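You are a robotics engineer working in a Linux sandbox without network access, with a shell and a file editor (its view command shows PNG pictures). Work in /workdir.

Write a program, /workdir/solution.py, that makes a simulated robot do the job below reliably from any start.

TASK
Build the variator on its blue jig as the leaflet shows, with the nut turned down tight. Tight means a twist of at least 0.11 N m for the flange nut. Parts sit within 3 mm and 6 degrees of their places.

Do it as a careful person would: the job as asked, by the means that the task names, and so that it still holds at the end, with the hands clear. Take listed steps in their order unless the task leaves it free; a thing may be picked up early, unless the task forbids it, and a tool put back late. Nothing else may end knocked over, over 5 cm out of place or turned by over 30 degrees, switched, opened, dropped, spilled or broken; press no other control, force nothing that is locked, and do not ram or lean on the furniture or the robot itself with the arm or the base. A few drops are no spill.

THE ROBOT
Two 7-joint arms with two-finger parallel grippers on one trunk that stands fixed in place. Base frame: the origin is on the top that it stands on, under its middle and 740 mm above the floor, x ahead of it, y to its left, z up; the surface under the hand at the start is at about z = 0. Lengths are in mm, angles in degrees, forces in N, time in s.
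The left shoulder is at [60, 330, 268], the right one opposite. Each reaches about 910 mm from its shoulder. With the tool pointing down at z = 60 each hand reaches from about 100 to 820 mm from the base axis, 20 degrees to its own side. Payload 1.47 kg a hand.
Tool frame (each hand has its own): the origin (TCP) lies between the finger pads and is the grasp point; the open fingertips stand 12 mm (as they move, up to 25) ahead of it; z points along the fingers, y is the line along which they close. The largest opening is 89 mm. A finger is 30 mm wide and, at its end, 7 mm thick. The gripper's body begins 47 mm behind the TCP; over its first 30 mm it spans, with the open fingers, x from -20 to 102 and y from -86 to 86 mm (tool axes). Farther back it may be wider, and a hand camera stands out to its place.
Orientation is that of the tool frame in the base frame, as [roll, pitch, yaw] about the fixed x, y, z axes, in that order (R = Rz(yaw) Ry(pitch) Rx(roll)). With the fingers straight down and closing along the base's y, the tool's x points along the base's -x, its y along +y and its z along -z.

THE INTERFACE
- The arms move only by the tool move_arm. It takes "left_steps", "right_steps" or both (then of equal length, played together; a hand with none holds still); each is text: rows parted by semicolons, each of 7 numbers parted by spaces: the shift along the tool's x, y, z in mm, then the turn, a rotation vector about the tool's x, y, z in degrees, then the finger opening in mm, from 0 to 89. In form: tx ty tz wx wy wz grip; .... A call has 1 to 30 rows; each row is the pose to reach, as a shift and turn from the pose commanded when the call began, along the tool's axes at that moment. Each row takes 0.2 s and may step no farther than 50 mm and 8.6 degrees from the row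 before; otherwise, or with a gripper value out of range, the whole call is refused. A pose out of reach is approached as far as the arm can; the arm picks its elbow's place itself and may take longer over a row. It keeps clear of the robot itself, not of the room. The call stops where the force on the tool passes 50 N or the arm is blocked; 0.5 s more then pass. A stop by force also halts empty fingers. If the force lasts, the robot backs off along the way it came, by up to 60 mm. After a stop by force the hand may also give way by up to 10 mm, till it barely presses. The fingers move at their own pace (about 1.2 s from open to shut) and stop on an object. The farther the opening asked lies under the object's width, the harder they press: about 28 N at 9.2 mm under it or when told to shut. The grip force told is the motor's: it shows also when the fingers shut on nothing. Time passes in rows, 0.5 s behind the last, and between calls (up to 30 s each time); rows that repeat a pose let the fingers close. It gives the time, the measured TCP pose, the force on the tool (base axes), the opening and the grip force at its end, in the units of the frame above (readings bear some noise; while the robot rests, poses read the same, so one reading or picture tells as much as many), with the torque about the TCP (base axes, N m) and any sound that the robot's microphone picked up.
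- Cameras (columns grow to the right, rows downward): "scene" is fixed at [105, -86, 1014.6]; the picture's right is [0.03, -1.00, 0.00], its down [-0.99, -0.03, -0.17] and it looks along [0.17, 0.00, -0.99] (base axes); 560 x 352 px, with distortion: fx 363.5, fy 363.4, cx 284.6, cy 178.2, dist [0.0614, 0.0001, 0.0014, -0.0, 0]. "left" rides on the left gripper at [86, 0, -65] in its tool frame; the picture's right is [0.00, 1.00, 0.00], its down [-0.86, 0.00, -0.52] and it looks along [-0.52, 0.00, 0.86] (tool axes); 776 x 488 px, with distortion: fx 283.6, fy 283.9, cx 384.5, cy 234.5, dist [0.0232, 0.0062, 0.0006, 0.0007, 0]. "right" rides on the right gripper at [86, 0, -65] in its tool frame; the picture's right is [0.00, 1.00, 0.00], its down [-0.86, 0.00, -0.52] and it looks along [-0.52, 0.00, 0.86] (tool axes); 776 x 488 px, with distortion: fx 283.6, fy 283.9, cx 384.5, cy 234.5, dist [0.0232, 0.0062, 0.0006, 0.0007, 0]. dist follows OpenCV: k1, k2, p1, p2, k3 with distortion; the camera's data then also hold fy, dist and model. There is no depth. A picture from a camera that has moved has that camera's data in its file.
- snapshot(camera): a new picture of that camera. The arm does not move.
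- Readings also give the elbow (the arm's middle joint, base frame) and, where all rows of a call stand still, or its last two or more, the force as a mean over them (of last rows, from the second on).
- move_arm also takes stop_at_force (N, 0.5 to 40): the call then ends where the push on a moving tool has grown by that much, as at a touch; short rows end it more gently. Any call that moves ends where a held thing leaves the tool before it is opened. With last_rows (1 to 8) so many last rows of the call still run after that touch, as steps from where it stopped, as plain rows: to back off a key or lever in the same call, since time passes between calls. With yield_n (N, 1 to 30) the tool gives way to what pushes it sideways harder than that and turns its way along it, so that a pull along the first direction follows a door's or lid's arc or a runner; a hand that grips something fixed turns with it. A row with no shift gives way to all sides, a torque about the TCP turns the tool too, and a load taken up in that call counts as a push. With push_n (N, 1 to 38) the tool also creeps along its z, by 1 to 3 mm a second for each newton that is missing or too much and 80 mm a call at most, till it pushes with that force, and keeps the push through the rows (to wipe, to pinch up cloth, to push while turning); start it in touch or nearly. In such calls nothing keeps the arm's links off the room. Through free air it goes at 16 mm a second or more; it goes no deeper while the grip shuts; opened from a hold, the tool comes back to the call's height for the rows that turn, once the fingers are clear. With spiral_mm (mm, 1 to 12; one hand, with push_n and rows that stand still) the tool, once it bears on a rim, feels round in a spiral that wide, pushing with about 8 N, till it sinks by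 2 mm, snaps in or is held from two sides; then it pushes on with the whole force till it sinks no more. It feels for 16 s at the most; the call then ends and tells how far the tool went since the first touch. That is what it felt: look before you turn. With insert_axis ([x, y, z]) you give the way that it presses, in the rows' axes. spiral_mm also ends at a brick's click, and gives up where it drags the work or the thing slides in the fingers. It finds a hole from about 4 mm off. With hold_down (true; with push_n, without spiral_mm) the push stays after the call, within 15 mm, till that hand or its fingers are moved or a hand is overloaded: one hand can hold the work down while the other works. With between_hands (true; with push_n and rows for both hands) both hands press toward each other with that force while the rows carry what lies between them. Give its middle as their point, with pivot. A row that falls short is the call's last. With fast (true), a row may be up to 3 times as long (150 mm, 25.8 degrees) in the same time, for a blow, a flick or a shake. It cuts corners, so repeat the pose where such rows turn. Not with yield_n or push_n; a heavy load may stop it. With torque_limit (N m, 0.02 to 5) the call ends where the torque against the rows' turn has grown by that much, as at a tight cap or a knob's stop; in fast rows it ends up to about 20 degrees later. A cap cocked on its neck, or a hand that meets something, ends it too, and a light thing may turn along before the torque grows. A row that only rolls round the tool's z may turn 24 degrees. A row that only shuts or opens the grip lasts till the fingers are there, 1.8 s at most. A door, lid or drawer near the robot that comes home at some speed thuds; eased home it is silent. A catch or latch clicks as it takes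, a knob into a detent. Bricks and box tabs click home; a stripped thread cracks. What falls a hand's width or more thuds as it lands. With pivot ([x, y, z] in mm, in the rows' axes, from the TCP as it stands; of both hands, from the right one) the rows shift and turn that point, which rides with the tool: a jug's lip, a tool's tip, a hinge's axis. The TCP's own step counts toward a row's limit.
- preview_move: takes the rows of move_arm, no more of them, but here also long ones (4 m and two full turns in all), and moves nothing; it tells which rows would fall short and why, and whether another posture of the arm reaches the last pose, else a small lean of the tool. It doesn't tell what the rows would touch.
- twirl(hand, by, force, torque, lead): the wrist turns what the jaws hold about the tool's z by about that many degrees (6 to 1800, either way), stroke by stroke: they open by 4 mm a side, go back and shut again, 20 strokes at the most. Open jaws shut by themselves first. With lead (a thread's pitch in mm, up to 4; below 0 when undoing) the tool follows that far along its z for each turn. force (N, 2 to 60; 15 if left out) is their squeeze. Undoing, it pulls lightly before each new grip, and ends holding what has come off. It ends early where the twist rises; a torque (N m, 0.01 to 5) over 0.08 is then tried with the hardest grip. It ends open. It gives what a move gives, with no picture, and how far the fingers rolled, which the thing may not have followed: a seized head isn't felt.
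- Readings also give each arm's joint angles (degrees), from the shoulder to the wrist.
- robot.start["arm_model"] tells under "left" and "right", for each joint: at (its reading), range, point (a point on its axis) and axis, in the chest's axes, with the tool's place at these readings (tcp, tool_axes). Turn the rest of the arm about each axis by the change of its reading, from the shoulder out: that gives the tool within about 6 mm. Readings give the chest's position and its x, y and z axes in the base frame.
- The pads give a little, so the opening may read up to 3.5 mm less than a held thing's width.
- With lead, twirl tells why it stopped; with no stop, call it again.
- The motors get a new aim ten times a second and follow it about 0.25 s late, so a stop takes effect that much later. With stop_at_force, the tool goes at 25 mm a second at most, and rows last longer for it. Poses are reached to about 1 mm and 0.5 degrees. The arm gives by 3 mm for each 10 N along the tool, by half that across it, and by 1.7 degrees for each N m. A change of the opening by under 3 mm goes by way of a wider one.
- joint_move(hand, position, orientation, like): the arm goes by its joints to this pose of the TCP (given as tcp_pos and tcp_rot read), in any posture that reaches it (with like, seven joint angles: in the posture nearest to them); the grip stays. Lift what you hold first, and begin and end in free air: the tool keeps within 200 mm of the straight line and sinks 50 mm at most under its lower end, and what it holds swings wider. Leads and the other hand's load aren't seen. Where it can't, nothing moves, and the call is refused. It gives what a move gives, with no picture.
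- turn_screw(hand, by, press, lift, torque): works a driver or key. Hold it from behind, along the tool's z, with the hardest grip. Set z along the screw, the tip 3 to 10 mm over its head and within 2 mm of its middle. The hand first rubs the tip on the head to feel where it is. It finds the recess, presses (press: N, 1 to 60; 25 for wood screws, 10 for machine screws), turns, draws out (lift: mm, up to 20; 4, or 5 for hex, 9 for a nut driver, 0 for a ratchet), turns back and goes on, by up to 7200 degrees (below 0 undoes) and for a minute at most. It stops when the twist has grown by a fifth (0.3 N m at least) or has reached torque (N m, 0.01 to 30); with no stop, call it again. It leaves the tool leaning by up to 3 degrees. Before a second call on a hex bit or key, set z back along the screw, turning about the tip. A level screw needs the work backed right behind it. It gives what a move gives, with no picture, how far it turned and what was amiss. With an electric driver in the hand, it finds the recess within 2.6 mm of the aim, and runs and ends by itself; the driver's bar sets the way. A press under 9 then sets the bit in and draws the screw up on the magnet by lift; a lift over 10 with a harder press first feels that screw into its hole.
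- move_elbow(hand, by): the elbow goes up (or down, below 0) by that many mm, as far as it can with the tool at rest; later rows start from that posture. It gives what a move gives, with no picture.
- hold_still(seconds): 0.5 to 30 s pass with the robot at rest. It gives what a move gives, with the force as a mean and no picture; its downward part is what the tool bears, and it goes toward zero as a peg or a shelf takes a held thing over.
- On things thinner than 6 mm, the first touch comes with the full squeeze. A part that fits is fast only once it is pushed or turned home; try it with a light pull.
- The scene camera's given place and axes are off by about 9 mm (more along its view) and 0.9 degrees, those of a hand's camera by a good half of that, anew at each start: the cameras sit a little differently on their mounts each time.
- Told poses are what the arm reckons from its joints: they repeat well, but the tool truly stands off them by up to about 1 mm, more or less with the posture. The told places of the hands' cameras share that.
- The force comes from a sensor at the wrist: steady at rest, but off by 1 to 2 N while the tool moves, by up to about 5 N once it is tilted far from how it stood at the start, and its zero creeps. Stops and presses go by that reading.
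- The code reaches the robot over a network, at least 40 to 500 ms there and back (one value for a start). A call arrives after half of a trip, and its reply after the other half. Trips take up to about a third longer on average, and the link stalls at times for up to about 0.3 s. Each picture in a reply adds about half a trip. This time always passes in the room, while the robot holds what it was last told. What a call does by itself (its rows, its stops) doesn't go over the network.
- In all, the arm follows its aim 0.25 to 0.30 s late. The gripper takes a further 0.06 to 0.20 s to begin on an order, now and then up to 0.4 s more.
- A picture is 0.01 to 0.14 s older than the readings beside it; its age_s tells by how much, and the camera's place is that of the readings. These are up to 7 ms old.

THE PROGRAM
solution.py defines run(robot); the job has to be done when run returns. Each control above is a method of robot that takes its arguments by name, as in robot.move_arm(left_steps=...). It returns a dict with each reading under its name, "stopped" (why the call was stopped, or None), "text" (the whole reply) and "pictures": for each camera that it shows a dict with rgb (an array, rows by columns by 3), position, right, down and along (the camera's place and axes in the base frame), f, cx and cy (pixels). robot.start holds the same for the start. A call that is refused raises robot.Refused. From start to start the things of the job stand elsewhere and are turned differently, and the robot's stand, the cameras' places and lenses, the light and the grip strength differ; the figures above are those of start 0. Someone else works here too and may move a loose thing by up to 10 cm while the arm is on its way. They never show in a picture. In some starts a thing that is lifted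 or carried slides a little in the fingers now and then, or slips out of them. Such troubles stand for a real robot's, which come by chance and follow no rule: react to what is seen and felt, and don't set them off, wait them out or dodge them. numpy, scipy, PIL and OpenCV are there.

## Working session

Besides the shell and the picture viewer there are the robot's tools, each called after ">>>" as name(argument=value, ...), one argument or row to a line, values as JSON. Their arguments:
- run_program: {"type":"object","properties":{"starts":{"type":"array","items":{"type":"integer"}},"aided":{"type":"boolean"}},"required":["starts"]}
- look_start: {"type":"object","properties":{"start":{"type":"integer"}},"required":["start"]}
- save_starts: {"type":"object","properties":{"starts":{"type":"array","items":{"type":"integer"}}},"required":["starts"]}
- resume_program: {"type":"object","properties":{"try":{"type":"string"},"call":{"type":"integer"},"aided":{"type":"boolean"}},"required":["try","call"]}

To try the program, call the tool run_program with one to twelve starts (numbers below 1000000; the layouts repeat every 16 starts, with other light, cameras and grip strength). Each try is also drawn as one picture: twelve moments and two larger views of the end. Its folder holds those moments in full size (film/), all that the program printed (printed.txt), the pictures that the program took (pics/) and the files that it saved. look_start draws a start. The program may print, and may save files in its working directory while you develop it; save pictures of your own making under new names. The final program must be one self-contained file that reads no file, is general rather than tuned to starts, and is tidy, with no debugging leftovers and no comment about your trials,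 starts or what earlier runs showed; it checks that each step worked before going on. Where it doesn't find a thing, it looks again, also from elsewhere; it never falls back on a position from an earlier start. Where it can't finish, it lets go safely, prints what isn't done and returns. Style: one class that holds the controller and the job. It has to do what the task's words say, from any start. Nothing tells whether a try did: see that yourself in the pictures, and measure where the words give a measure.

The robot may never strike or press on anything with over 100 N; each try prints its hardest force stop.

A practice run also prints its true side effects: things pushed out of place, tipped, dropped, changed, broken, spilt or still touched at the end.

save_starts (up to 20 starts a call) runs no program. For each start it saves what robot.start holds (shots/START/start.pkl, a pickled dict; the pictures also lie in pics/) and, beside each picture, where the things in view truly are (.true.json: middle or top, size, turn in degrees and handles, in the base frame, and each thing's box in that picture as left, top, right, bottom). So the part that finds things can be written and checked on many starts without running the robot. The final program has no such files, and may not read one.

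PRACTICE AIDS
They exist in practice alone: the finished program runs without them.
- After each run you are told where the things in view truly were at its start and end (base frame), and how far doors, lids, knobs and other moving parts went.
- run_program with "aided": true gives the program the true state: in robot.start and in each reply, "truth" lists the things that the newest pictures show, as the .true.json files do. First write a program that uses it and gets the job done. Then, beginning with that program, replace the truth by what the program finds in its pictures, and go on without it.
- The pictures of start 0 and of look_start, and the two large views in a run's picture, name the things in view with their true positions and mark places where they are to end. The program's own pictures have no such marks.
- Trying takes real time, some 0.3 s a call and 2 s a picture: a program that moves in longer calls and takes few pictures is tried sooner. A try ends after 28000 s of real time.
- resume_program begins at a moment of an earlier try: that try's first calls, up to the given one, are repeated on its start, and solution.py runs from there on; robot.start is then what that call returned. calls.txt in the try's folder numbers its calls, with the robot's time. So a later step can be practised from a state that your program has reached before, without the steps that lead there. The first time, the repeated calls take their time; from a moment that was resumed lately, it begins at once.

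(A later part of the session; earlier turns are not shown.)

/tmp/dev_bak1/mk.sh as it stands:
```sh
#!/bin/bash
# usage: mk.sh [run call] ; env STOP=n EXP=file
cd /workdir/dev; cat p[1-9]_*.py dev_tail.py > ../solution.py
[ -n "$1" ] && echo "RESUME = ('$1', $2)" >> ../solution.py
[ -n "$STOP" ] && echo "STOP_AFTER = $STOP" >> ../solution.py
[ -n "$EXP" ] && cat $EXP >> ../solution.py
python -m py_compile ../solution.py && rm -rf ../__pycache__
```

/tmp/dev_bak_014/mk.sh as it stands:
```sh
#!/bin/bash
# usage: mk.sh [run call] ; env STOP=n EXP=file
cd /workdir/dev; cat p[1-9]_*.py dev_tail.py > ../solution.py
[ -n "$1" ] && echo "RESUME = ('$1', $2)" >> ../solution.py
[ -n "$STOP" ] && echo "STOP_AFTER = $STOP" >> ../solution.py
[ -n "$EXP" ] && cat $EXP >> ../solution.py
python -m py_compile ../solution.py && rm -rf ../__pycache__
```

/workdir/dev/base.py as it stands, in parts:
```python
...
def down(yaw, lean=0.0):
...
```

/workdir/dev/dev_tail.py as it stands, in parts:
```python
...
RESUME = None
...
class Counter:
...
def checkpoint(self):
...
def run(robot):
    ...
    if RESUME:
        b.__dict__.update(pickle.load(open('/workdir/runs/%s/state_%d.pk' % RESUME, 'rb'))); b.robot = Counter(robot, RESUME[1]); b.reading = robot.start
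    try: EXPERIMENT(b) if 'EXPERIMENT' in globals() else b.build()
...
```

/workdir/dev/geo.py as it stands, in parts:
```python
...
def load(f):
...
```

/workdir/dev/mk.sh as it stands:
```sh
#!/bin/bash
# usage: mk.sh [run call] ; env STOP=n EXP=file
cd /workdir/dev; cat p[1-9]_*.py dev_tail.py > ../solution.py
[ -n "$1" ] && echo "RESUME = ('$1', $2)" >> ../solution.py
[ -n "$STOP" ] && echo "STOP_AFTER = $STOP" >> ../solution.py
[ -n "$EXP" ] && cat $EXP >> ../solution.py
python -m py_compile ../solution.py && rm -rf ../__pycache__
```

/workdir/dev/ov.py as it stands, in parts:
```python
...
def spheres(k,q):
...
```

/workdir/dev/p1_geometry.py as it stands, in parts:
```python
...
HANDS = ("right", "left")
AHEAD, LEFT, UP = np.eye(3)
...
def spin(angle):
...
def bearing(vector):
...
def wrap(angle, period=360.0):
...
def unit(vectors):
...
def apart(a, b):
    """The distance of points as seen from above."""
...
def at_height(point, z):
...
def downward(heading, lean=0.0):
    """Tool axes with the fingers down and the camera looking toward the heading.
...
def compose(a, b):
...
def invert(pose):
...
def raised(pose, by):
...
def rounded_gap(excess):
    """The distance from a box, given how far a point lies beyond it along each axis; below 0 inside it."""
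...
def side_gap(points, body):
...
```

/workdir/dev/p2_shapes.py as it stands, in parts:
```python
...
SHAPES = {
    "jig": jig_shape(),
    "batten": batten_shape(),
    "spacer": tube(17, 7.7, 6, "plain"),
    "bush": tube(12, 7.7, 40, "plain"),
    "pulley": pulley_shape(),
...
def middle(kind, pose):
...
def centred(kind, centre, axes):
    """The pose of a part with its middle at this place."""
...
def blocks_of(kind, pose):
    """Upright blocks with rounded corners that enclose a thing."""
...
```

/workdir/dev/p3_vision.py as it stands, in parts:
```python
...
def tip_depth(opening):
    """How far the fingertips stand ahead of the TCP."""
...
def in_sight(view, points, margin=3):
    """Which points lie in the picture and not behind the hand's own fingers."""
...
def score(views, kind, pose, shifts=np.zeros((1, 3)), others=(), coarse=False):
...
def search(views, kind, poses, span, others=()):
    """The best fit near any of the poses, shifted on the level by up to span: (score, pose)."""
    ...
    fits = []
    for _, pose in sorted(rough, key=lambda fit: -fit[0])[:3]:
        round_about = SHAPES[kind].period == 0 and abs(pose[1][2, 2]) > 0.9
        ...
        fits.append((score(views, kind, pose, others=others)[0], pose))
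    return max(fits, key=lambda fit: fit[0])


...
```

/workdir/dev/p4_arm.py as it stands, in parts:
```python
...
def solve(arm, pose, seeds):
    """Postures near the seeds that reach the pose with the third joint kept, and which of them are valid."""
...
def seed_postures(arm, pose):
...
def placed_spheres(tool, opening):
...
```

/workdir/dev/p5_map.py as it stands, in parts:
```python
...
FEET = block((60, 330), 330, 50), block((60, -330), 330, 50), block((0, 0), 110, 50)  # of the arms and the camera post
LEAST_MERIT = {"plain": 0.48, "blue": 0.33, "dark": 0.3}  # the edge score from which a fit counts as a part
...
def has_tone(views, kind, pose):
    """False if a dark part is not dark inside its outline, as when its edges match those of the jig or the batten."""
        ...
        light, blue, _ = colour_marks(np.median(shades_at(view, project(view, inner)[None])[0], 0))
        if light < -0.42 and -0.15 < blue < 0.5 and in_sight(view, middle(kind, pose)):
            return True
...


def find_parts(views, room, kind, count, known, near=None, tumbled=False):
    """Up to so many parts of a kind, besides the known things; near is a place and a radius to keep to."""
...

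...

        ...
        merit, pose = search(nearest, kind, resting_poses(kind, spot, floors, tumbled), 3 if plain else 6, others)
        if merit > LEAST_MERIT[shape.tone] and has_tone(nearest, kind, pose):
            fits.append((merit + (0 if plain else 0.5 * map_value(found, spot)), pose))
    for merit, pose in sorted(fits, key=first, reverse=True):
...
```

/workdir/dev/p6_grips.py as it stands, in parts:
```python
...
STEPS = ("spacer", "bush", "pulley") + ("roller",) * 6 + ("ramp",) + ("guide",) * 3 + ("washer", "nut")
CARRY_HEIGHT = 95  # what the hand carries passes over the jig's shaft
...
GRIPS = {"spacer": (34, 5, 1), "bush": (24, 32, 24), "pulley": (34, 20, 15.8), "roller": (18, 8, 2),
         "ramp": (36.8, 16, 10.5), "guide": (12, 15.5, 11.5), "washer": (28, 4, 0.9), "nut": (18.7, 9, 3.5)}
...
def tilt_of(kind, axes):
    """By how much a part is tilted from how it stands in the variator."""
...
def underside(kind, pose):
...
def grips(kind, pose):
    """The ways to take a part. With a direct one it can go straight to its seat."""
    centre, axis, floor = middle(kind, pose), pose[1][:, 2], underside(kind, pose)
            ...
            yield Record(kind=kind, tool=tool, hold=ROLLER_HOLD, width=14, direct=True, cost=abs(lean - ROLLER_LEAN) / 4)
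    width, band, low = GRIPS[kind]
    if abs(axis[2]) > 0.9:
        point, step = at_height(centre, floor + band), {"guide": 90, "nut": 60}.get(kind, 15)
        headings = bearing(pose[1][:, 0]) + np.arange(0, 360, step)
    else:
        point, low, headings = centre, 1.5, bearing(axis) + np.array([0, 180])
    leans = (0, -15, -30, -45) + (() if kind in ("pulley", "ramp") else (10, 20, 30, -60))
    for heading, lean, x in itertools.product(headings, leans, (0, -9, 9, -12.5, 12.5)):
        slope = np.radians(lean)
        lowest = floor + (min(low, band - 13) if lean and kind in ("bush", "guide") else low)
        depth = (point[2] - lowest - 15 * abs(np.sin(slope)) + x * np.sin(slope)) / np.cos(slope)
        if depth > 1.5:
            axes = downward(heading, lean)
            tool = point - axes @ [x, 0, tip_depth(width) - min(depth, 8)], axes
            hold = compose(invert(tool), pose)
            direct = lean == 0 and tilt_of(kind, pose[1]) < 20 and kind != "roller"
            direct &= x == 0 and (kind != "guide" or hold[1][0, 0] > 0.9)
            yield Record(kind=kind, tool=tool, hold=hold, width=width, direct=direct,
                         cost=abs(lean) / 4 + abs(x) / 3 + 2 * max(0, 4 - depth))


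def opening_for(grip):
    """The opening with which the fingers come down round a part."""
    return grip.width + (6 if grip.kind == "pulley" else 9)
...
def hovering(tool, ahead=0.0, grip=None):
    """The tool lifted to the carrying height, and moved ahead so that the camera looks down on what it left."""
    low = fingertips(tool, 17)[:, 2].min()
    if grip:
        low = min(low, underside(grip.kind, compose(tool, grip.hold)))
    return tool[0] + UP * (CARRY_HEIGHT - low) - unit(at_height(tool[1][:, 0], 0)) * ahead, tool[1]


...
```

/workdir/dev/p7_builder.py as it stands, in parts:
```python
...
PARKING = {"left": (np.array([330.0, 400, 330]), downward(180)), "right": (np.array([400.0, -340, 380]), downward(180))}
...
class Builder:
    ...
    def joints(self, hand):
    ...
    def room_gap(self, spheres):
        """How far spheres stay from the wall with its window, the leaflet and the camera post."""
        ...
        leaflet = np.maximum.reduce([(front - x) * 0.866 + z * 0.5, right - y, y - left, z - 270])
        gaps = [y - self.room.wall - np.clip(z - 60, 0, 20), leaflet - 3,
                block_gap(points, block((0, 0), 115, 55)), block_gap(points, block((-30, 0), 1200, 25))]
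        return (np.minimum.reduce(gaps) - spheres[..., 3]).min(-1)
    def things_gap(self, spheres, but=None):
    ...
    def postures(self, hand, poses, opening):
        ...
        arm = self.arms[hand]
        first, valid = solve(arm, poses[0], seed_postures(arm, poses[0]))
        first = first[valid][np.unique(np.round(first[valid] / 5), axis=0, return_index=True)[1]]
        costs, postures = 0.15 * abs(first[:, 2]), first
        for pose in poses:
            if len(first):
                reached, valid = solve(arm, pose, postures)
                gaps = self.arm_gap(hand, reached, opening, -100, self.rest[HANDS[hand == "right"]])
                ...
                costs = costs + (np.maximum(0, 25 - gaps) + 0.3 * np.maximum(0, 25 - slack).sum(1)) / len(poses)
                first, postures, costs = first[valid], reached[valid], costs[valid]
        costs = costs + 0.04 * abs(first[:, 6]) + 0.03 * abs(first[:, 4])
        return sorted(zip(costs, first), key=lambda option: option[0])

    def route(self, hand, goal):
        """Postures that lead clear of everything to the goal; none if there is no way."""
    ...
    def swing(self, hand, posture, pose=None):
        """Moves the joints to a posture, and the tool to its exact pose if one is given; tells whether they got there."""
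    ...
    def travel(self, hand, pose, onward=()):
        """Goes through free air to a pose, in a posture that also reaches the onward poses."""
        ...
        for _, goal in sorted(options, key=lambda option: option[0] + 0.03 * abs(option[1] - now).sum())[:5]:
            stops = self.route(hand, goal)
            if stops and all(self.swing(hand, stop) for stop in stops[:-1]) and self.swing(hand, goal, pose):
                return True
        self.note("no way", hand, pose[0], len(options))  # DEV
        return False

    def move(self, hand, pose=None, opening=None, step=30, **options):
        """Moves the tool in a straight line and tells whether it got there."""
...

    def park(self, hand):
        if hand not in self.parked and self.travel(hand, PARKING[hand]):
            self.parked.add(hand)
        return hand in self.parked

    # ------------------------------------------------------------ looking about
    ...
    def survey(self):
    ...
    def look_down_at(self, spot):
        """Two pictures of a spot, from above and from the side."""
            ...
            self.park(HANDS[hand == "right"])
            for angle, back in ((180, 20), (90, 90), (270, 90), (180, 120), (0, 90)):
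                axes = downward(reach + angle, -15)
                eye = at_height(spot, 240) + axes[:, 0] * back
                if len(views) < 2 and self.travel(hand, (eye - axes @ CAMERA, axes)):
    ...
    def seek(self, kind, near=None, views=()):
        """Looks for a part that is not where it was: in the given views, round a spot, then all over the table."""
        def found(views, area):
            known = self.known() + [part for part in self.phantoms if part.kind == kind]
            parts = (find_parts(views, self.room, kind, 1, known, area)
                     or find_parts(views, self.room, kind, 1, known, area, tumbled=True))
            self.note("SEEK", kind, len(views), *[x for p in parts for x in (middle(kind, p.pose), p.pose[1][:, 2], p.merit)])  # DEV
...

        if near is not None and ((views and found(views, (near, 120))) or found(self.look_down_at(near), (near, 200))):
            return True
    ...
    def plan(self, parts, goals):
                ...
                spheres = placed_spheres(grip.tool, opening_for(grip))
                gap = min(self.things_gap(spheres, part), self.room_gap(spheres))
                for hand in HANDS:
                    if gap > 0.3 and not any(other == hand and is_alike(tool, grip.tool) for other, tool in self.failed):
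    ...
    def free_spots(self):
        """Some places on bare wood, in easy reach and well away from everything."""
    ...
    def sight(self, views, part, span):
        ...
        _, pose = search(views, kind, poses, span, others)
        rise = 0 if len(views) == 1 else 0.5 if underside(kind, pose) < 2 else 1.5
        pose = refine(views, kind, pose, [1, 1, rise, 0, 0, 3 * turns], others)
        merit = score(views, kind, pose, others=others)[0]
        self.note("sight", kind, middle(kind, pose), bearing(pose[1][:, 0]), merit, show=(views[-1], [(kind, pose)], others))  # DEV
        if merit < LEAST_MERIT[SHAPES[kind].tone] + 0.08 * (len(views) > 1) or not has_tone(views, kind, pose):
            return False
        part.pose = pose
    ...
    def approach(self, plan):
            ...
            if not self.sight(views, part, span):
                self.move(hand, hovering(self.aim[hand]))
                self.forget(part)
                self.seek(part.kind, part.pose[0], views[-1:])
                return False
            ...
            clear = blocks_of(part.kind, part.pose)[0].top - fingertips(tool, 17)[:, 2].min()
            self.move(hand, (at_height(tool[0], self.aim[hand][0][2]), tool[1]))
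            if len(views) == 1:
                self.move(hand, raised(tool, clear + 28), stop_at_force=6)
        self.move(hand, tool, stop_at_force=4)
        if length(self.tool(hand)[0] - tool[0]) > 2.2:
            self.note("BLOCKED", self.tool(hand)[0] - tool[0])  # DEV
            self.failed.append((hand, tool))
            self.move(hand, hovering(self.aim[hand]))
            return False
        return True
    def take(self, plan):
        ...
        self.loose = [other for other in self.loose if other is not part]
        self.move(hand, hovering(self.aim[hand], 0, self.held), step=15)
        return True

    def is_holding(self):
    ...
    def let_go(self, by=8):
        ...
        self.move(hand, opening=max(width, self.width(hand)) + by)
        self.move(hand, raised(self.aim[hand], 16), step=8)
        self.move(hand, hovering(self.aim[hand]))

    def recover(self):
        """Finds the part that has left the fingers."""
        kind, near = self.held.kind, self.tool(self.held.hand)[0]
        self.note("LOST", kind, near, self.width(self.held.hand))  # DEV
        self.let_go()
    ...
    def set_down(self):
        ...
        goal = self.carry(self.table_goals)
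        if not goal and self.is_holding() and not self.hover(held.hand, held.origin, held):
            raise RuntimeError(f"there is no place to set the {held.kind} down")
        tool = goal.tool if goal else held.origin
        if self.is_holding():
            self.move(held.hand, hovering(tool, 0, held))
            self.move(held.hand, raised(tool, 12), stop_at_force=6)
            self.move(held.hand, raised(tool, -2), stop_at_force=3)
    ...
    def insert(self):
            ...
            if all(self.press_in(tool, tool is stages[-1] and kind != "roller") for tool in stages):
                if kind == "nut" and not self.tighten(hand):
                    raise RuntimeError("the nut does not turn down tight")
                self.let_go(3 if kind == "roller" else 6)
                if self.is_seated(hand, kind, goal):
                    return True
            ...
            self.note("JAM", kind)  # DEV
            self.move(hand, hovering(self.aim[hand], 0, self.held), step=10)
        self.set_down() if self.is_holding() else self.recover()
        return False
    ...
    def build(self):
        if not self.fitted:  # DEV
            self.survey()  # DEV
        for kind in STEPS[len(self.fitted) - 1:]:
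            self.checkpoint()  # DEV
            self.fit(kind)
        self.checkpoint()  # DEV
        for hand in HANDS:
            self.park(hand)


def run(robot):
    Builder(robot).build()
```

```bash
cd /workdir/dev; python - <<'E'
def sub(f,*pairs):
    s=open(f).read()
    for a,b in zip(pairs[::2],pairs[1::2]):
        assert s.count(a)==1,(f,a,s.count(a)); s=s.replace(a,b)
    open(f,'w').write(s)
sub('p5_map.py',
'if light < -0.42 and -0.15 < blue < 0.5 and in_sight(view, middle(kind, pose)):',
'if light < (-0.42 if -0.15 < blue < 0.5 else -1.1) and in_sight(view, middle(kind, pose)):',
'''        if merit > LEAST_MERIT[shape.tone] and has_tone(nearest, kind, pose):
''','''        if is_plausible(nearest, kind, pose, merit):
''',
'''def find_parts(''','''def is_plausible(views, kind, pose, merit):
    """Whether a fit with this edge score is a part: its tone is right and not too much of it is said to be hidden."""
    least = LEAST_MERIT[SHAPES[kind].tone]
    return merit > least and score(views, kind, pose)[0] > 0.6 * least and has_tone(views, kind, pose)


def find_parts(''')
sub('p6_grips.py',
'''    """The tool lifted to the carrying height, and moved ahead so that the camera looks down on what it left."""
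''','''    """The tool lifted to the carrying height, away from an arm's column, and ahead so that the camera looks down."""
''',
'''    return tool[0] + UP * (CARRY_HEIGHT - low) - unit(at_height(tool[1][:, 0], 0)) * ahead, tool[1]
''','''    place = tool[0] + UP * (CARRY_HEIGHT - low) - unit(at_height(tool[1][:, 0], 0)) * ahead
    for foot in FEET[:2]:
        place = place + unit(at_height(place - foot.centre, 0)) * max(0, 145 - apart(place, foot.centre))
    return place, tool[1]
''')
sub('p7_builder.py',
'''        gaps = [y - self.room.wall - np.clip(z - 60, 0, 20), leaflet - 3,
''','''        window = rounded_gap(np.stack([x - 210, y - self.room.wall - 42, 200 - z], -1))
        gaps = [y - self.room.wall - np.clip(z - 60, 0, 20), window, leaflet - 3,
''',
'''            stops = self.route(hand, goal)
            if stops and all(self.swing(hand, stop) for stop in stops[:-1]) and self.swing(hand, goal, pose):
                return True
''','''            stops = self.route(hand, goal)
            if stops and all(self.swing(hand, stop) for stop in stops[:-1]) and self.swing(hand, goal, pose):
                return True
            if "blocked" in (self.reading["stopped"] or ""):
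                self.swing(hand, self.joints(hand) + 0.3 * (now - self.joints(hand)))
''',
'''            for angle, back in ((180, 20), (90, 90), (270, 90), (180, 120), (0, 90)):
                axes = downward(reach + angle, -15)
''','''            for angle, back, lean in ((180, 20, -15), (90, 90, -15), (270, 90, -15), (180, 120, 0), (0, 90, -15),
                                      (215, 210, 15), (145, 210, 15), (180, 240, 20), (45, 210, 15), (315, 210, 15)):
                axes = downward(reach + angle, lean)
''',
'''eye = at_height(spot, 240) + axes[:, 0] * back''','''eye = at_height(spot, 240) - spin(reach + angle)[:, 0] * back''',
'''        def found(views, area):
''','''        def found(views, area):
            if not views:
                return False
''',
'''((views and found(views, (near, 120))) or found(self.look_down_at(near), (near, 200))):''','''(found(views, (near, 120)) or found(self.look_down_at(near), (near, 200))):''',
'''                gap = min(self.things_gap(spheres, part), self.room_gap(spheres))
''','''                body = spheres[spheres[:, 3] > 15]
                column = min((side_gap(body[:, :3], foot) - body[:, 3]).min() for foot in FEET[:2])
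                gap = min(self.things_gap(spheres, part), self.room_gap(spheres), column - 46)
''',
'''        rise = 0 if len(views) == 1 else 0.5 if underside(kind, pose) < 2 else 1.5
''','''        level = underside(kind, pose) < 2 or side_gap(pose[0], blocks_of("jig", self.fitted[0].pose)[0]) < 0
        rise = 0 if len(views) == 1 else 0.2 if level else 1.5
''',
'''        if merit < LEAST_MERIT[SHAPES[kind].tone] + 0.08 * (len(views) > 1) or not has_tone(views, kind, pose):
''','''        if not is_plausible(views, kind, pose, merit - 0.08 * (len(views) > 1)):
''',
'''            self.move(hand, (at_height(tool[0], self.aim[hand][0][2]), tool[1]))
            if len(views) == 1:
                self.move(hand, raised(tool, clear + 28), stop_at_force=6)
''','''            if len(views) == 1:
                self.move(hand, hovering(tool))
            self.move(hand, raised(tool, clear + 28), stop_at_force=6)
''',
'''        self.move(hand, hovering(self.aim[hand], 0, self.held), step=15)
        return True
''','''        self.lift(hand)
        return True
''',
'''            self.failed.append((hand, tool))
            self.move(hand, hovering(self.aim[hand]))
''','''            self.failed.append((hand, tool))
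            self.lift(hand)
''',
'''                self.move(hand, hovering(self.aim[hand]))
                self.forget(part)
''','''                self.lift(hand)
                self.forget(part)
''',
'''        self.move(hand, raised(self.aim[hand], 16), step=8)
        self.move(hand, hovering(self.aim[hand]))
''','''        self.lift(hand)
''',
'''            self.move(hand, hovering(self.aim[hand], 0, self.held), step=10)
''','''            self.lift(hand)
''',
'''    def park(self, hand):
''','''    def lift(self, hand):
        """Raises the hand to the carrying height, gently and straight up at first."""
        high = hovering(self.aim[hand], 0, self.held)
        if high[0][2] - self.aim[hand][0][2] > 30:
            self.move(hand, raised(self.aim[hand], 20), step=8)
        self.move(hand, high, step=20)

    def park(self, hand):
''',
'''        kind, near = self.held.kind, self.tool(self.held.hand)[0]
''','''        kind, near = self.held.kind, 0.6 * self.held.origin[0] + 0.4 * self.tool(self.held.hand)[0]
''',
'''        if not goal and self.is_holding() and not self.hover(held.hand, held.origin, held):
            raise RuntimeError(f"there is no place to set the {held.kind} down")
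        tool = goal.tool if goal else held.origin
''','''        tool = goal.tool if goal else held.origin
        if not goal and self.is_holding() and not self.hover(held.hand, tool, held):
            tool = at_height(self.aim[held.hand][0], tool[0][2]), self.aim[held.hand][1]
''',
'''                if kind == "nut" and not self.tighten(hand):
                    raise RuntimeError("the nut does not turn down tight")
                self.let_go(3 if kind == "roller" else 6)
''','''                firm = kind != "nut" or self.tighten(hand)
                self.let_go(3 if kind == "roller" else 6)
                if not firm:
                    raise RuntimeError("the nut does not turn down tight")
''',
'''        if not self.fitted:  # DEV
            self.survey()  # DEV
        for kind in STEPS[len(self.fitted) - 1:]:
            self.checkpoint()  # DEV
            self.fit(kind)
        self.checkpoint()  # DEV
        for hand in HANDS:
''','''        try:
            self.survey()
            for kind in STEPS[len(self.fitted) - 1:]:
                self.checkpoint()  # DEV
                self.fit(kind)
            self.checkpoint()  # DEV
            print("The variator is built and its nut is tight.")
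        except (RuntimeError, self.robot.Refused) as error:
            print(f"Stopped: {error}. Not done: {', '.join(STEPS[len(self.fitted[1:]):])}.")
            if self.held:
                self.set_down()
        for hand in HANDS:
''',
'''        first, valid = solve(arm, poses[0], seed_postures(arm, poses[0]))
        first = first[valid][np.unique(np.round(first[valid] / 5), axis=0, return_index=True)[1]]
        costs, postures = 0.15 * abs(first[:, 2]), first
        for pose in poses:
            if len(first):
''','''        starts, valid = solve(arm, poses[0], seed_postures(arm, poses[0]))
        starts = starts[valid][np.unique(np.round(starts[valid] / 5), axis=0, return_index=True)[1]]
        costs, postures = 0.15 * abs(starts[:, 2]), starts
        for pose in poses:
            if len(starts):
''',
'''                first, postures, costs = first[valid], reached[valid], costs[valid]
        costs = costs + 0.04 * abs(first[:, 6]) + 0.03 * abs(first[:, 4])
        return sorted(zip(costs, first), key=lambda option: option[0])
''','''                starts, postures, costs = starts[valid], reached[valid], costs[valid]
        costs = costs + 0.04 * abs(starts[:, 6]) + 0.03 * abs(starts[:, 4])
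        return sorted(zip(costs, starts), key=first)
''')
s=open('p7_builder.py').read(); s=s.replace('key=lambda option: option[0])','key=first)'); open('p7_builder.py','w').write(s)
s=open('p3_vision.py').read(); s=s.replace('max(fits, key=lambda fit: fit[0])','max(fits, key=first)').replace('sorted(rough, key=lambda fit: -fit[0])','sorted(rough, key=first, reverse=True)'); open('p3_vision.py','w').write(s)
sub('dev_tail.py',"b.robot = Counter(robot, RESUME[1]); b.reading = robot.start","b.robot = Counter(robot, RESUME[1]); b.reading = robot.start; Builder.survey = lambda self: None")
E
cat t13.py; cat fake.py; python - <<'E'
import pickle
d=pickle.load(open('/workdir/shots/0/start.pkl','rb')); print([k for k in d if 'pic' not in k])
E
```

```text
# offline planning check on the saved surveys
from t7 import *
import sys,lib
M=pickle.load(open('mounts.pk','rb'))
Builder.note=lambda s,*a,**k:None
for s in range(int(sys.argv[1]),16,2):
    f='census%d.pk'%s
    if not os.path.exists(f):
        V=survey(s); r=read_room(V,Record(leaflet=(485,-1000,1000))); known=[Record(kind='jig',pose=M[s,'right'][1])]+r.battens; L=[]
        for kind in ("pulley", "ramp", "washer", "roller", "spacer", "bush", "nut", "guide"): L+=find_parts(V,r,kind,STEPS.count(kind),known+L)
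        pickle.dump((r,known[0],L),open(f,'wb'))
    r,jig,L=pickle.load(open(f,'rb'))
    b=Builder(Record(start=pickle.load(open(f'/workdir/shots/{s}/start.pkl','rb')))); b.room,b.fitted,b.loose=r,[jig],L
    out='%d'%s; t0=time.time()
    for p in b.in_the_way('spacer'):
        t=time.time(); b.spots=b.free_spots(); pl=b.plan([p],b.table_goals)
        out+='\n    CLEAR %s %s '%(p.kind,middle(p.kind,p.pose).round())+('NONE' if not pl else '%s cost %.0f head %.0f lean %.0f w %d %.0fs'%(pl.hand,pl.cost,bearing(-pl.grip.tool[1][:,0]),np.degrees(np.arcsin(-pl.grip.tool[1][2,0])),pl.grip.width,time.time()-t))
        b.loose=[q for q in b.loose if q is not p]
    for kind in dict.fromkeys(STEPS):
        for p in [p for p in b.loose if p.kind==kind]:
            t=time.time(); pl=b.plan([p],b.seat_goals); how='direct'
            if not pl: b.spots=b.free_spots(); pl=b.plan([p],b.table_goals); how='STAGE'
            if not pl: out+='\n    NONE %s %s %.0fs'%(kind,middle(kind,p.pose).round(),time.time()-t)
            elif how!='direct' or pl.cost>28: out+='\n    %s %s %s %s cost %.0f head %.0f lean %.0f %.0fs'%(how,kind,middle(kind,p.pose).round(),pl.hand,pl.cost,bearing(-pl.grip.tool[1][:,0]),np.degrees(np.arcsin(-pl.grip.tool[1][2,0])),time.time()-t)
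        base,pl=seats(kind); b.loose=[p for p in b.loose if p.kind!=kind]; b.fitted.append(Record(kind=kind,pose=compose(b.last_fitted(base).pose,pl[0])))
    print(out,'total %.0fs'%(time.time()-t0),flush=True)
# kinematic dry run without the simulator
import sys,pickle,numpy as np
src=open('/workdir/solution.py').read(); G={}; exec(src,G)
class R:
    class Refused(Exception): pass
    def __init__(s,n): s.start=pickle.load(open(f'/workdir/shots/{n}/start.pkl','rb')); s.r=dict(s.start); s.r['stopped']=None
    def joint_move(s,hand,position,orientation,like):
        s.r=dict(s.r); s.r[hand+'_tcp_pos']=position; s.r[hand+'_tcp_rot']=orientation; s.r[hand+'_joint angles']=like
        if V: print('  ',hand,np.round(position),np.round(like))
        return s.r
G['Builder'].look=lambda s,h,n:None
for n in range(16):
    V=n==1
    G['rough_jig']=lambda v:(1,np.array([(300,-144,8),(250,5,8)][n%2],float))
    print(n); G['run'](R(n))
['stopped', 'text', 't', 'left_tcp_pos', 'left_tcp_rot', 'left_wrist_force', 'left_ft_torque', 'left_grip_width', 'left_finger_force', 'left_joint angles', 'left_elbow', 'right_tcp_pos', 'right_tcp_rot', 'right_wrist_force', 'right_ft_torque', 'right_grip_width', 'right_finger_force', 'right_joint angles', 'right_elbow', 'chest position', 'chest axes', 'arm_model']
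```

```bash
cd /workdir/dev; python - <<'E'
s=open('t13.py').read()
s=s.replace("    out='%d'%s; t0=time.time()\n","    out='%d'%s; t0=time.time()\n    out+=' park '+str([(round(c),q[2].round()) for c,q in b.postures('right',[PARKING['right']],89)[:2]]).replace('np.float64','')\n")
open('t13.py','w').write(s)
E
export OMP_NUM_THREADS=1; python t13.py 0 > o0.txt 2>&1 & python t13.py 1 > o1.txt 2>&1; wait; cat o0.txt o1.txt
```

```text
0 park [(0, (0.0)), (4, (-20.0))] total 7s
2 park [(0, (0.0)), (4, (20.0))]
    CLEAR roller [338.   4.  17.] left cost 7 head 147 lean -10 w 14 1s total 7s
4 park [(0, (0.0)), (4, (20.0))]
    CLEAR roller [277. -20.  17.] left cost 22 head 9 lean 15 w 14 1s total 7s
6 park [(0, (0.0)), (4, (-20.0))]
    CLEAR roller [ 230. -151.   17.] left cost 10 head 41 lean -25 w 14 1s
    STAGE pulley [ 87. 187.  16.] left cost 41 head -24 lean -45 1s
    STAGE nut [ 149. -252.    6.] right cost 24 head -151 lean 30 0s total 8s
8 park [(0, (0.0)), (4, (20.0))]
    direct roller [  43. -153.    9.] right cost 38 head 91 lean -25 0s
    direct roller [ 207. -404.    9.] right cost 29 head 168 lean 15 0s
    direct roller [ 60. -95.   9.] left cost 60 head 58 lean -0 0s total 5s
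10 park [(0, (0.0)), (4, (20.0))] total 7s
12 park [(0, (0.0)), (4, (20.0))]
    CLEAR roller [314. -26.  17.] right cost 26 head -127 lean -0 w 18 1s
    STAGE guide [ 181. -340.    9.] right cost 22 head -154 lean 30 1s total 7s
14 park [(0, (0.0)), (4, (20.0))]
    CLEAR roller [324. -27.  17.] right cost 20 head -135 lean -0 w 18 0s
    STAGE pulley [122. 167.  16.] left cost 32 head -130 lean -30 3s
    direct roller [ 196. -292.    9.] right cost 32 head -50 lean -40 0s total 8s
1 park [(0, (0.0)), (4, (-20.0))]
    CLEAR roller [287. -97.  17.] left cost 8 head 63 lean -25 w 14 0s
    STAGE spacer [ 196. -293.    3.] right cost 31 head -165 lean 20 1s
    STAGE roller [ 462. -426.    7.] right cost 34 head 150 lean 10 2s
    STAGE guide [ 162. -174.    9.] left cost 14 head -112 lean 10 1s
    NONE nut [ 122. -391.    6.] 0s total 10s
3 park [(0, (0.0)), (4, (20.0))]
    CLEAR roller [329. -39.  17.] right cost 9 head -179 lean -10 w 14 0s
    direct ramp [225. 271.  10.] right cost 31 head -72 lean -0 1s total 7s
5 park [(0, (0.0)), (4, (-20.0))]
    STAGE guide [ 214. -136.    9.] left cost 9 head -17 lean -0 1s total 7s
7 park [(8, (40.0)), (27, (20.0))]
    CLEAR roller [278. -28.  17.] left cost 8 head 101 lean -10 w 14 1s
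    direct roller [ 189. -299.    9.] left cost 34 head 166 lean 15 0s
    STAGE washer [ 414. -328.    2.] right cost 31 head 180 lean 30 6s
    STAGE nut [   9. -176.    6.] right cost 59 head 26 lean -60 1s total 12s
9 park [(0, (0.0)), (4, (20.0))]
    CLEAR roller [ 203. -151.   15.] left cost 8 head 59 lean -25 w 14 1s
    STAGE guide [ 160. -351.    9.] right cost 29 head 153 lean 30 0s total 6s
11 park [(0, (0.0)), (4, (20.0))]
    direct roller [ 130. -218.    9.] left cost 33 head 54 lean -55 0s total 6s
13 park [(8, (40.0))]
    STAGE bush [126. 159.  20.] left cost 18 head 105 lean 10 3s
    STAGE guide [  70. -168.    9.] left cost 45 head -96 lean 20 1s
    STAGE nut [ 485. -314.    6.] right cost 22 head 148 lean 10 1s total 11s
15 park [(0, (0.0)), (4, (20.0))]
    direct roller [ 226. -407.    9.] left cost 42 head 93 lean -25 0s
    STAGE roller [ 307. -223.    7.] right cost 46 head -150 lean -0 2s
    STAGE washer [  92. -199.    2.] right cost 31 head -135 lean 30 2s total 9s
```

```bash
cd /workdir/dev; python - <<'E'
s=open('p7_builder.py').read()
s=s.replace('''            self.parked.add(hand)
''','''            self.parked.add(hand)
            self.rest[hand] = self.joints(hand)
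''')
open('p7_builder.py','w').write(s)
E
cat > t20.py <<'E'
from vw import *
Builder.note=lambda s,*a,**k:None
s=int(sys.argv[1]); kind=sys.argv[2]
r,jig,L=pickle.load(open('census%d.pk'%s,'rb'))
b=Builder(Record(start=pickle.load(open(f'/workdir/shots/{s}/start.pkl','rb')))); b.room,b.fitted,b.loose=r,[jig],[p for p in L if p.kind==kind]
b.spots=b.free_spots()
for p in b.loose:
  print(p.pose[0],bearing(p.pose[1][:,0]))
  for grip in grips(kind,p.pose):
    sp=placed_spheres(grip.tool,opening_for(grip)); body=sp[sp[:,3]>15]
    col=min((side_gap(body[:, :3], foot) - body[:, 3]).min() for foot in FEET[:2])
    if col>30 and min(b.things_gap(sp,p),b.room_gap(sp))>0:
        print('head %.0f lean %.0f'%(bearing(-grip.tool[1][:,0]),np.degrees(np.arcsin(-grip.tool[1][2,0]))),middle(kind,grip.hold),'col %.0f'%col,len(b.table_goals(grip)),[[round(c) for c,_ in b.postures(h,[hovering(grip.tool),grip.tool],opening_for(grip))[:1]] for h in HANDS])
E
python t20.py 1 nut; python t20.py 7 nut
```

```text
[ 122.14 -390.93    0.  ] 16.56523327457762
head 137 lean 20 [ 9.86  0.   24.17] col 30 15 [[], []]
head 137 lean 30 [10.25  0.   24.77] col 39 15 [[20], []]
head 137 lean 30 [13.75  0.   22.75] col 35 15 [[25], []]
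head -43 lean -60 [-14.67   0.    20.07] col 42 15 [[], []]
[   9.41 -176.17    0.  ] 26.425062161692967
head 26 lean -0 [ 0.    0.   22.49] col 42 15 [[], []]
head 26 lean -0 [-9.    0.   22.49] col 40 15 [[], []]
head 26 lean -0 [ 9.    0.   22.49] col 44 15 [[], []]
head 26 lean -0 [-12.5    0.    22.49] col 40 15 [[], []]
head 26 lean -0 [12.5   0.   22.49] col 45 15 [[], []]
head 26 lean -15 [-0.65  0.   26.23] col 49 15 [[], []]
head 26 lean -15 [-9.65  0.   23.82] col 46 15 [[], []]
head 26 lean -15 [-13.15   0.    22.88] col 44 15 [[], []]
head 26 lean -30 [-10.25   0.    24.77] col 55 15 [[], []]
head 26 lean -30 [-13.75   0.    22.75] col 53 15 [[], []]
head 26 lean -45 [-10.77   0.    25.48] col 66 15 [[], []]
head 26 lean -45 [-14.27   0.    21.98] col 63 15 [[], []]
head 26 lean 10 [ 0.43  0.   25.02] col 40 15 [[], []]
head 26 lean 10 [ 9.43  0.   23.43] col 41 15 [[], []]
head 26 lean 10 [12.93  0.   22.81] col 41 15 [[], []]
head 26 lean 20 [ 9.86  0.   24.17] col 39 15 [[], []]
head 26 lean 20 [13.36  0.   22.9 ] col 39 15 [[], []]
head 26 lean 30 [10.25  0.   24.77] col 40 15 [[], []]
head 26 lean 30 [13.75  0.   22.75] col 40 15 [[], []]
head 26 lean -60 [-14.67   0.    20.07] col 72 15 [[31], []]
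head 86 lean -15 [-0.65  0.   26.23] col 34 15 [[], []]
head 86 lean -30 [-10.25   0.    24.77] col 54 15 [[], []]
head 86 lean -30 [-13.75   0.    22.75] col 51 15 [[], []]
head 146 lean -0 [ 9.    0.   22.49] col 34 15 [[], []]
head 146 lean -0 [12.5   0.   22.49] col 36 15 [[], []]
head 146 lean -15 [-0.65  0.   26.23] col 44 15 [[], []]
head 146 lean -15 [-9.65  0.   23.82] col 38 15 [[], []]
head 146 lean -15 [-13.15   0.    22.88] col 36 15 [[], []]
head 146 lean -30 [-10.25   0.    24.77] col 58 15 [[], []]
head 146 lean -30 [-13.75   0.    22.75] col 55 15 [[], []]
head 146 lean -45 [-10.77   0.    25.48] col 85 15 [[38], []]
head 146 lean -45 [-14.27   0.    21.98] col 81 15 [[38], []]
head 146 lean -60 [-14.67   0.    20.07] col 108 15 [[40], [30]]
head -154 lean -0 [ 0.    0.   22.49] col 42 15 [[], []]
head -154 lean -0 [-9.   -0.   22.49] col 44 15 [[], []]
head -154 lean -0 [ 9.    0.   22.49] col 40 15 [[], []]
head -154 lean -0 [-12.5    0.    22.49] col 45 15 [[], []]
head -154 lean -0 [12.5   0.   22.49] col 40 15 [[], []]
head -154 lean -15 [-0.65  0.   26.23] col 39 15 [[], []]
head -154 lean -15 [-9.65  0.   23.82] col 40 15 [[], []]
head -154 lean -15 [-13.15   0.    22.88] col 40 15 [[], []]
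head -154 lean -30 [-10.25  -0.    24.77] col 40 15 [[], []]
head -154 lean -30 [-13.75  -0.    22.75] col 40 15 [[], []]
head -154 lean -45 [-10.77   0.    25.48] col 45 15 [[], []]
head -154 lean -45 [-14.27   0.    21.98] col 43 15 [[], []]
head -154 lean 10 [ 0.43  0.   25.02] col 46 15 [[], []]
head -154 lean 10 [ 9.43  0.   23.43] col 43 15 [[], []]
head -154 lean 10 [12.93  0.   22.81] col 42 15 [[], []]
head -154 lean 20 [ 9.86  0.   24.17] col 48 15 [[], []]
head -154 lean 20 [13.36  0.   22.9 ] col 47 15 [[], []]
head -154 lean 30 [10.25  0.   24.77] col 55 15 [[], []]
head -154 lean 30 [13.75  0.   22.75] col 53 15 [[], []]
head -154 lean -60 [-14.67   0.    20.07] col 48 15 [[], [25]]
head -94 lean -0 [ 0.    0.   22.49] col 65 15 [[], []]
head -94 lean -0 [-9.    0.   22.49] col 73 15 [[], []]
head -94 lean -0 [ 9.    0.   22.49] col 57 15 [[], []]
head -94 lean -0 [-12.5    0.    22.49] col 77 15 [[], []]
head -94 lean -0 [12.5   0.   22.49] col 53 15 [[], []]
head -94 lean -15 [-9.65  0.   23.82] col 32 15 [[], []]
head -94 lean -15 [-13.15   0.    22.88] col 36 15 [[], []]
head -94 lean 10 [ 9.43  0.   23.43] col 79 15 [[], []]
head -94 lean 10 [12.93  0.   22.81] col 76 15 [[], []]
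head -94 lean 20 [13.36  0.   22.9 ] col 90 15 [[], [45]]
head -34 lean -0 [ 0.    0.   22.49] col 62 15 [[], []]
head -34 lean -0 [-9.    0.   22.49] col 69 15 [[], []]
head -34 lean -0 [ 9.    0.   22.49] col 54 15 [[], []]
head -34 lean -0 [-12.5    0.    22.49] col 72 15 [[], []]
head -34 lean -0 [12.5   0.   22.49] col 51 15 [[], []]
head -34 lean -15 [-0.65  0.   26.23] col 33 15 [[], []]
head -34 lean -15 [-9.65  0.   23.82] col 39 15 [[], []]
head -34 lean -15 [-13.15   0.    22.88] col 41 15 [[], []]
head -34 lean 10 [ 0.43  0.   25.02] col 80 15 [[], []]
head -34 lean 10 [ 9.43  0.   23.43] col 71 15 [[], []]
head -34 lean 10 [12.93  0.   22.81] col 68 15 [[], []]
head -34 lean 20 [ 9.86  0.   24.17] col 85 15 [[], []]
head -34 lean 20 [13.36  0.   22.9 ] col 82 15 [[], []]
head -34 lean 30 [10.25  0.   24.77] col 93 15 [[], []]
head -34 lean 30 [13.75  0.   22.75] col 90 15 [[], []]
```

```bash
cd /workdir/dev; python - <<'E'
s=open('p6_grips.py').read()
old=s[s.index('    width, band, low = GRIPS[kind]'):s.index('def opening_for')]
new='''    width, band, low = GRIPS[kind]
    if abs(axis[2]) > 0.9:
        point, faces = at_height(centre, floor + band), {"guide": 90, "nut": 60}.get(kind, 15)
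        angles = [(angle, wrap(angle, faces)) for angle in range(0, 360, 15) if abs(wrap(angle, faces)) < 31]
        start = bearing(pose[1][:, 0])
    else:
        point, low, start, angles = centre, 1.5, bearing(axis), [(0, 0), (180, 0)]
    leans = (0, -15, -30, -45) + (() if kind in ("pulley", "ramp") else (10, 20, 30, -60))
    for (angle, skew), lean, x in itertools.product(angles, leans, (0, -9, 9, -12.5, 12.5)):
        slope = np.radians(lean)
        lowest = floor + (min(low, band - 13) if lean and kind in ("bush", "guide") else low)
        depth = (point[2] - lowest - 15 * abs(np.sin(slope)) + x * np.sin(slope)) / np.cos(slope)
        if depth > 1.5:
            axes = downward(start + angle, lean)
            tool = point - axes @ [x, 0, tip_depth(width) - min(depth, 8)], axes
            hold = compose(invert(tool), centred(kind, centre, spin(skew) @ pose[1]))
            direct = lean == x == skew == 0 and tilt_of(kind, pose[1]) < 20 and kind != "roller"
            direct &= kind != "guide" or hold[1][0, 0] > 0.9
            yield Record(kind=kind, tool=tool, hold=hold, width=width, direct=direct,
                         cost=abs(lean) / 4 + abs(x) / 3 + abs(skew) / 2 + 2 * max(0, 4 - depth))


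'''
s=s.replace(old,new).replace('''"""The ways to take a part. With a direct one it can go straight to its seat."""''','''"""The ways to take a part. With a direct one it can go straight to its seat; a skew one turns it as it shuts."""''')
open('p6_grips.py','w').write(s)
E
python t20.py 1 nut
```

```text
[ 122.14 -390.93    0.  ] 16.56523327457762
head 122 lean 30 [10.25 -0.   24.77] col 34 15 [[29], []]
head 137 lean 20 [ 9.86  0.   24.17] col 30 15 [[], []]
head 137 lean 30 [10.25  0.   24.77] col 39 15 [[20], []]
head 137 lean 30 [13.75  0.   22.75] col 35 15 [[25], []]
head 152 lean 30 [10.25  0.   24.77] col 33 15 [[25], []]
head -88 lean -60 [-14.67  -0.    20.07] col 32 15 [[], []]
head -73 lean -60 [-14.67   0.    20.07] col 37 15 [[], []]
head -58 lean -60 [-14.67   0.    20.07] col 40 15 [[], []]
head -43 lean -60 [-14.67   0.    20.07] col 42 15 [[], []]
head -28 lean -60 [-14.67   0.    20.07] col 40 15 [[28], []]
head -13 lean -60 [-14.67   0.    20.07] col 36 15 [[26], []]
head 2 lean -60 [-14.67   0.    20.07] col 31 15 [[26], []]
```

```bash
cd /workdir/dev; sed -i 's/else (10, 20, 30, -60))/else (10, 20, 30, -60, -70))/' p6_grips.py; python t20.py 1 nut; cat > x2.py <<'E'
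def EXPERIMENT(b):
    b.park('left')
    p=b.loose[0]; print(p.kind,p.pose[0])
    b.move('right',opening=28)
    for grip in grips('nut',p.pose):
        sp=placed_spheres(grip.tool,opening_for(grip)); body=sp[sp[:,3]>15]
        col=min((side_gap(body[:, :3], foot) - body[:, 3]).min() for foot in FEET[:2])
        if col>33.5 and min(b.things_gap(sp,p),b.room_gap(sp))>0 and b.hover('right',grip.tool):
            d=(grip.tool[0]-b.aim['right'][0])@grip.tool[1]
            r=b.robot.r.preview_move(right_steps='; '.join('%.1f %.1f %.1f 0 0 0 28'%tuple(d*k/20) for k in range(1,21)))
            print('head %.0f lean %.0f'%(bearing(-grip.tool[1][:,0]),np.degrees(np.arcsin(-grip.tool[1][2,0]))),'col %.0f'%col,r['text'][26:220])
E
EXP=x2.py ./mk.sh 014_start1 471
```

```text
[ 122.14 -390.93    0.  ] 16.56523327457762
head 122 lean 30 [10.25 -0.   24.77] col 34 15 [[29], []]
head 137 lean 20 [ 9.86  0.   24.17] col 30 15 [[], []]
head 137 lean 30 [10.25  0.   24.77] col 39 15 [[20], []]
head 137 lean 30 [13.75  0.   22.75] col 35 15 [[25], []]
head 152 lean 30 [10.25  0.   24.77] col 33 15 [[25], []]
head -88 lean -60 [-14.67  -0.    20.07] col 32 15 [[], []]
head -88 lean -70 [-14.85   0.    18.35] col 38 15 [[], []]
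head -73 lean -60 [-14.67   0.    20.07] col 37 15 [[], []]
head -73 lean -70 [-14.85  -0.    18.35] col 47 15 [[], []]
head -58 lean -60 [-14.67   0.    20.07] col 40 15 [[], []]
head -58 lean -70 [-14.85   0.    18.35] col 55 15 [[], []]
head -43 lean -60 [-14.67   0.    20.07] col 42 15 [[], []]
head -43 lean -70 [-14.85   0.    18.35] col 60 15 [[], []]
head -28 lean -60 [-14.67   0.    20.07] col 40 15 [[28], []]
head -28 lean -70 [-14.85   0.    18.35] col 54 15 [[20], []]
head -13 lean -60 [-14.67   0.    20.07] col 36 15 [[26], []]
head -13 lean -70 [-14.85   0.    18.35] col 46 15 [[22], []]
head 2 lean -60 [-14.67   0.    20.07] col 31 15 [[26], []]
head 2 lean -70 [-14.85   0.    18.35] col 37 15 [[23], []]
```

>>> resume_program(
  try="014_start1",
  call=471,
)

```text
start 1: the program ran to its end; ended at 886 s after 25 calls; force stops 0; side effects: none; picture: runs/017_start1/film.png
truly, at the start (base frame, mm): spacer ring middle [197.0, -294.0, 3.0], turned 86.0 degrees; pulley bush middle [383.0, -44.0, 20.0], turned 125.0 degrees; pulley half middle [444.0, -141.0, 17.0], turned -161.0 degrees; ramp plate middle [355.0, 173.0, 11.0], turned 81.0 degrees; roller weight middle [436.0, -493.0, 9.0], turned 13.0 degrees; roller weight middle [287.0, -98.0, 17.0], turned 64.0 degrees; roller weight middle [406.0, -266.0, 9.0], turned 134.0 degrees; roller weight middle [462.0, -428.0, 7.0], turned -120.0 degrees; roller weight middle [295.0, -241.0, 9.0], turned 97.0 degrees; roller weight middle [397.0, 47.0, 9.0], turned 178.0 degrees; slide guide middle [396.0, -324.0, 9.0], turned -90.0 degrees; slide guide middle [162.0, -175.0, 9.0], turned -111.0 degrees; slide guide middle [192.0, -82.0, 9.0], turned -64.0 degrees; thick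 washer middle [186.0, 32.0, 2.0], turned 110.0 degrees; grooved batten middle [337.0, -410.0, 7.0], turned -88.0 degrees; variator leaflet middle [639.0, -145.0, 133.0], turned -90.0 degrees
truly, at the end (base frame, mm): pulley half middle [300.0, -145.0, 39.0], turned 151.0 degrees; ramp plate middle [300.0, -144.0, 54.0], turned 30.0 degrees; slide guide middle [318.0, -112.0, 49.0], turned 61.0 degrees; slide guide middle [262.0, -145.0, 49.0], turned -177.0 degrees; slide guide middle [319.0, -176.0, 49.0], turned -59.0 degrees; thick washer middle [300.0, -145.0, 67.0], turned 120.0 degrees; flange nut middle [122.0, -393.0, 7.0], turned 77.0 degrees; grooved batten middle [337.0, -410.0, 7.0], turned -88.0 degrees; reed valve middle [420.0, 375.0, 31.0], turned -90.0 degrees; head washer middle [350.0, 374.0, 15.0], turned -90.0 degrees; head washer middle [310.0, 374.0, 15.0], turned -90.0 degrees; sleeve nut middle [350.0, 328.0, 18.0], turned -39.0 degrees; sleeve nut middle [310.0, 328.0, 18.0], turned -56.0 degrees; head washer middle [270.0, 374.0, 15.0], turned -90.0 degrees; short spark plug middle [420.0, 295.0, 45.0], turned -90.0 degrees; sleeve nut middle [270.0, 328.0, 18.0], turned -73.0 degrees
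nut [ 122.12 -390.88    0.  ]
head 123 lean 30 col 34 t: row 16, 17, 18, 19, 20 (row 16: the arm would meet the robot's body; short by 6.0 mm and 0.0 degrees; no clear posture reaches the last pose from here)
head 138 lean 30 col 39 t: row 15, 16, 17, 18, 19, 20 (row 15: the arm would meet the robot's body; short by 4.0 mm and 0.0 degrees; no clear posture reaches the last pose from here)
head 138 lean 30 col 35 t: row 14, 15, 16, 17, 18, 19, 20 (row 14: the arm would meet the robot's body; short by 4.0 mm and 0.0 degrees; no clear posture reaches the last pose from here)
head -27 lean -60 col 39 t: row 14, 15, 16, 17, 18, 19, 20 (row 14: the arm would meet the robot's body; short by 5.0 mm and 0.0 degrees; no clear posture reaches the last pose from here)
head -27 lean -70 col 53 t: row 15, 16, 17, 18, 19, 20 (row 15: the arm would meet the robot's body; short by 6.0 mm and 0.0 degrees; no clear posture reaches the last pose from here; it does with the tool turned by [-3
head -12 lean -60 col 36 t: row 13, 14, 15, 16, 17, 18, 19, 20 (row 13: the arm would meet the robot's body; short by 5.0 mm and 0.0 degrees; no clear posture reaches the last pose from here)
head -12 lean -70 col 45 t: row 14, 15, 16, 17, 18, 19, 20 (row 14: the arm would meet the robot's body; short by 6.0 mm and 0.0 degrees; no clear posture reaches the last pose from here)
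head 3 lean -70 col 36 t: row 14, 15, 16, 17, 18, 19, 20 (row 14: the arm would meet the robot's body; short by 7.0 mm and 0.0 degrees; no clear posture reaches the last pose from here)
fitted 14 t 886.4 calls 488 MB 102
```

```bash
cd /workdir/dev; cat > x2.py <<'E'
import re
def EXPERIMENT(b):
    b.park('left'); C=np.array([60.,-330,0]); b.move('right',opening=28)
    for out in (-30,):
      u=spin(out)[:,0]
      for lean in (20,30,38,-45,-60,-70,-80,-88):
        axes=downward(out+(180 if lean>0 else 0),lean)
        corner=np.array([15*np.sign(lean),0,tip_depth(19)])
        if not b.travel('right',(C+u*150+UP*100-axes@corner,axes)): print(lean,'no way'); continue
        res=[]
        for z in (3.5,20,40,70):
            pts=[C+u*150+UP*z]+[C+u*r+UP*z for r in np.arange(128,70,-2)]
            r=b.robot.r.preview_move(right_steps='; '.join('%.1f %.1f %.1f 0 0 0 28'%tuple((p-axes@corner-b.aim['right'][0])@axes) for p in pts))
            m=re.search(r'\(row (\d+): ([^;]*); short by ([\d.]+)',r['text'])
            res.append((z,132-2*int(m[1])+float(m[3]),m[2][-12:]) if m else (z,r['text'][:20]))
        print(out,lean,res)
E
EXP=x2.py ./mk.sh 014_start1 471
```

```text
(no output)
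```

>>> resume_program(
  try="014_start1",
  call=471,
)

```text
start 1: the program ran to its end; ended at 885 s after 46 calls; force stops 0; side effects: none; picture: runs/018_start1/film.png
truly, at the start (base frame, mm): spacer ring middle [197.0, -294.0, 3.0], turned 86.0 degrees; pulley bush middle [383.0, -44.0, 20.0], turned 125.0 degrees; pulley half middle [444.0, -141.0, 17.0], turned -161.0 degrees; ramp plate middle [355.0, 173.0, 11.0], turned 81.0 degrees; roller weight middle [436.0, -493.0, 9.0], turned 13.0 degrees; roller weight middle [287.0, -98.0, 17.0], turned 64.0 degrees; roller weight middle [406.0, -266.0, 9.0], turned 134.0 degrees; roller weight middle [462.0, -428.0, 7.0], turned -120.0 degrees; roller weight middle [295.0, -241.0, 9.0], turned 97.0 degrees; roller weight middle [397.0, 47.0, 9.0], turned 178.0 degrees; slide guide middle [396.0, -324.0, 9.0], turned -90.0 degrees; slide guide middle [162.0, -175.0, 9.0], turned -111.0 degrees; slide guide middle [192.0, -82.0, 9.0], turned -64.0 degrees; thick washer middle [186.0, 32.0, 2.0], turned 110.0 degrees; grooved batten middle [337.0, -410.0, 7.0], turned -88.0 degrees; variator leaflet middle [639.0, -145.0, 133.0], turned -90.0 degrees
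truly, at the end (base frame, mm): pulley half middle [300.0, -145.0, 39.0], turned 151.0 degrees; ramp plate middle [300.0, -144.0, 54.0], turned 30.0 degrees; slide guide middle [318.0, -112.0, 49.0], turned 61.0 degrees; slide guide middle [262.0, -145.0, 49.0], turned -177.0 degrees; slide guide middle [319.0, -176.0, 49.0], turned -59.0 degrees; thick washer middle [300.0, -145.0, 67.0], turned 120.0 degrees; flange nut middle [122.0, -393.0, 7.0], turned 77.0 degrees; grooved batten middle [337.0, -410.0, 7.0], turned -88.0 degrees; reed valve middle [420.0, 375.0, 31.0], turned -90.0 degrees; head washer middle [350.0, 374.0, 15.0], turned -90.0 degrees; head washer middle [310.0, 374.0, 15.0], turned -90.0 degrees; sleeve nut middle [350.0, 328.0, 18.0], turned -39.0 degrees; sleeve nut middle [310.0, 328.0, 18.0], turned -56.0 degrees; head washer middle [270.0, 374.0, 15.0], turned -90.0 degrees; short spark plug middle [420.0, 295.0, 45.0], turned -90.0 degrees; sleeve nut middle [270.0, 328.0, 18.0], turned -73.0 degrees
-30 20 [(3.5, 103.0, "robot's body"), (20, 109.0, "robot's body"), (40, 110.0, "robot's body"), (70, 110.0, "robot's body")]
-30 30 [(3.5, 99.0, "robot's body"), (20, 108.0, "robot's body"), (40, 108.0, "robot's body"), (70, 108.0, "robot's body")]
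-30 38 [(3.5, 97.0, "robot's body"), (20, 106.0, "robot's body"), (40, 106.0, "robot's body"), (70, 106.0, "robot's body")]
-30 -45 [(3.5, 95.0, "robot's body"), (20, 103.0, "robot's body"), (40, 103.0, "robot's body"), (70, 101.0, "robot's body")]
-30 -60 [(3.5, 92.0, "robot's body"), (20, 97.0, "robot's body"), (40, 97.0, "robot's body"), (70, 93.0, "robot's body")]
-30 -70 [(3.5, 90.0, "robot's body"), (20, 92.0, "robot's body"), (40, 92.0, "robot's body"), (70, 88.0, "robot's body")]
-30 -80 [(3.5, 86.0, "robot's body"), (20, 87.0, "robot's body"), (40, 87.0, "robot's body"), (70, 85.0, "robot's body")]
-30 -88 [(3.5, 83.0, "robot's body"), (20, 83.0, "robot's body"), (40, 83.0, "robot's body"), (70, 82.0, "robot's body")]
fitted 14 t 884.4 calls 485 MB 102
```

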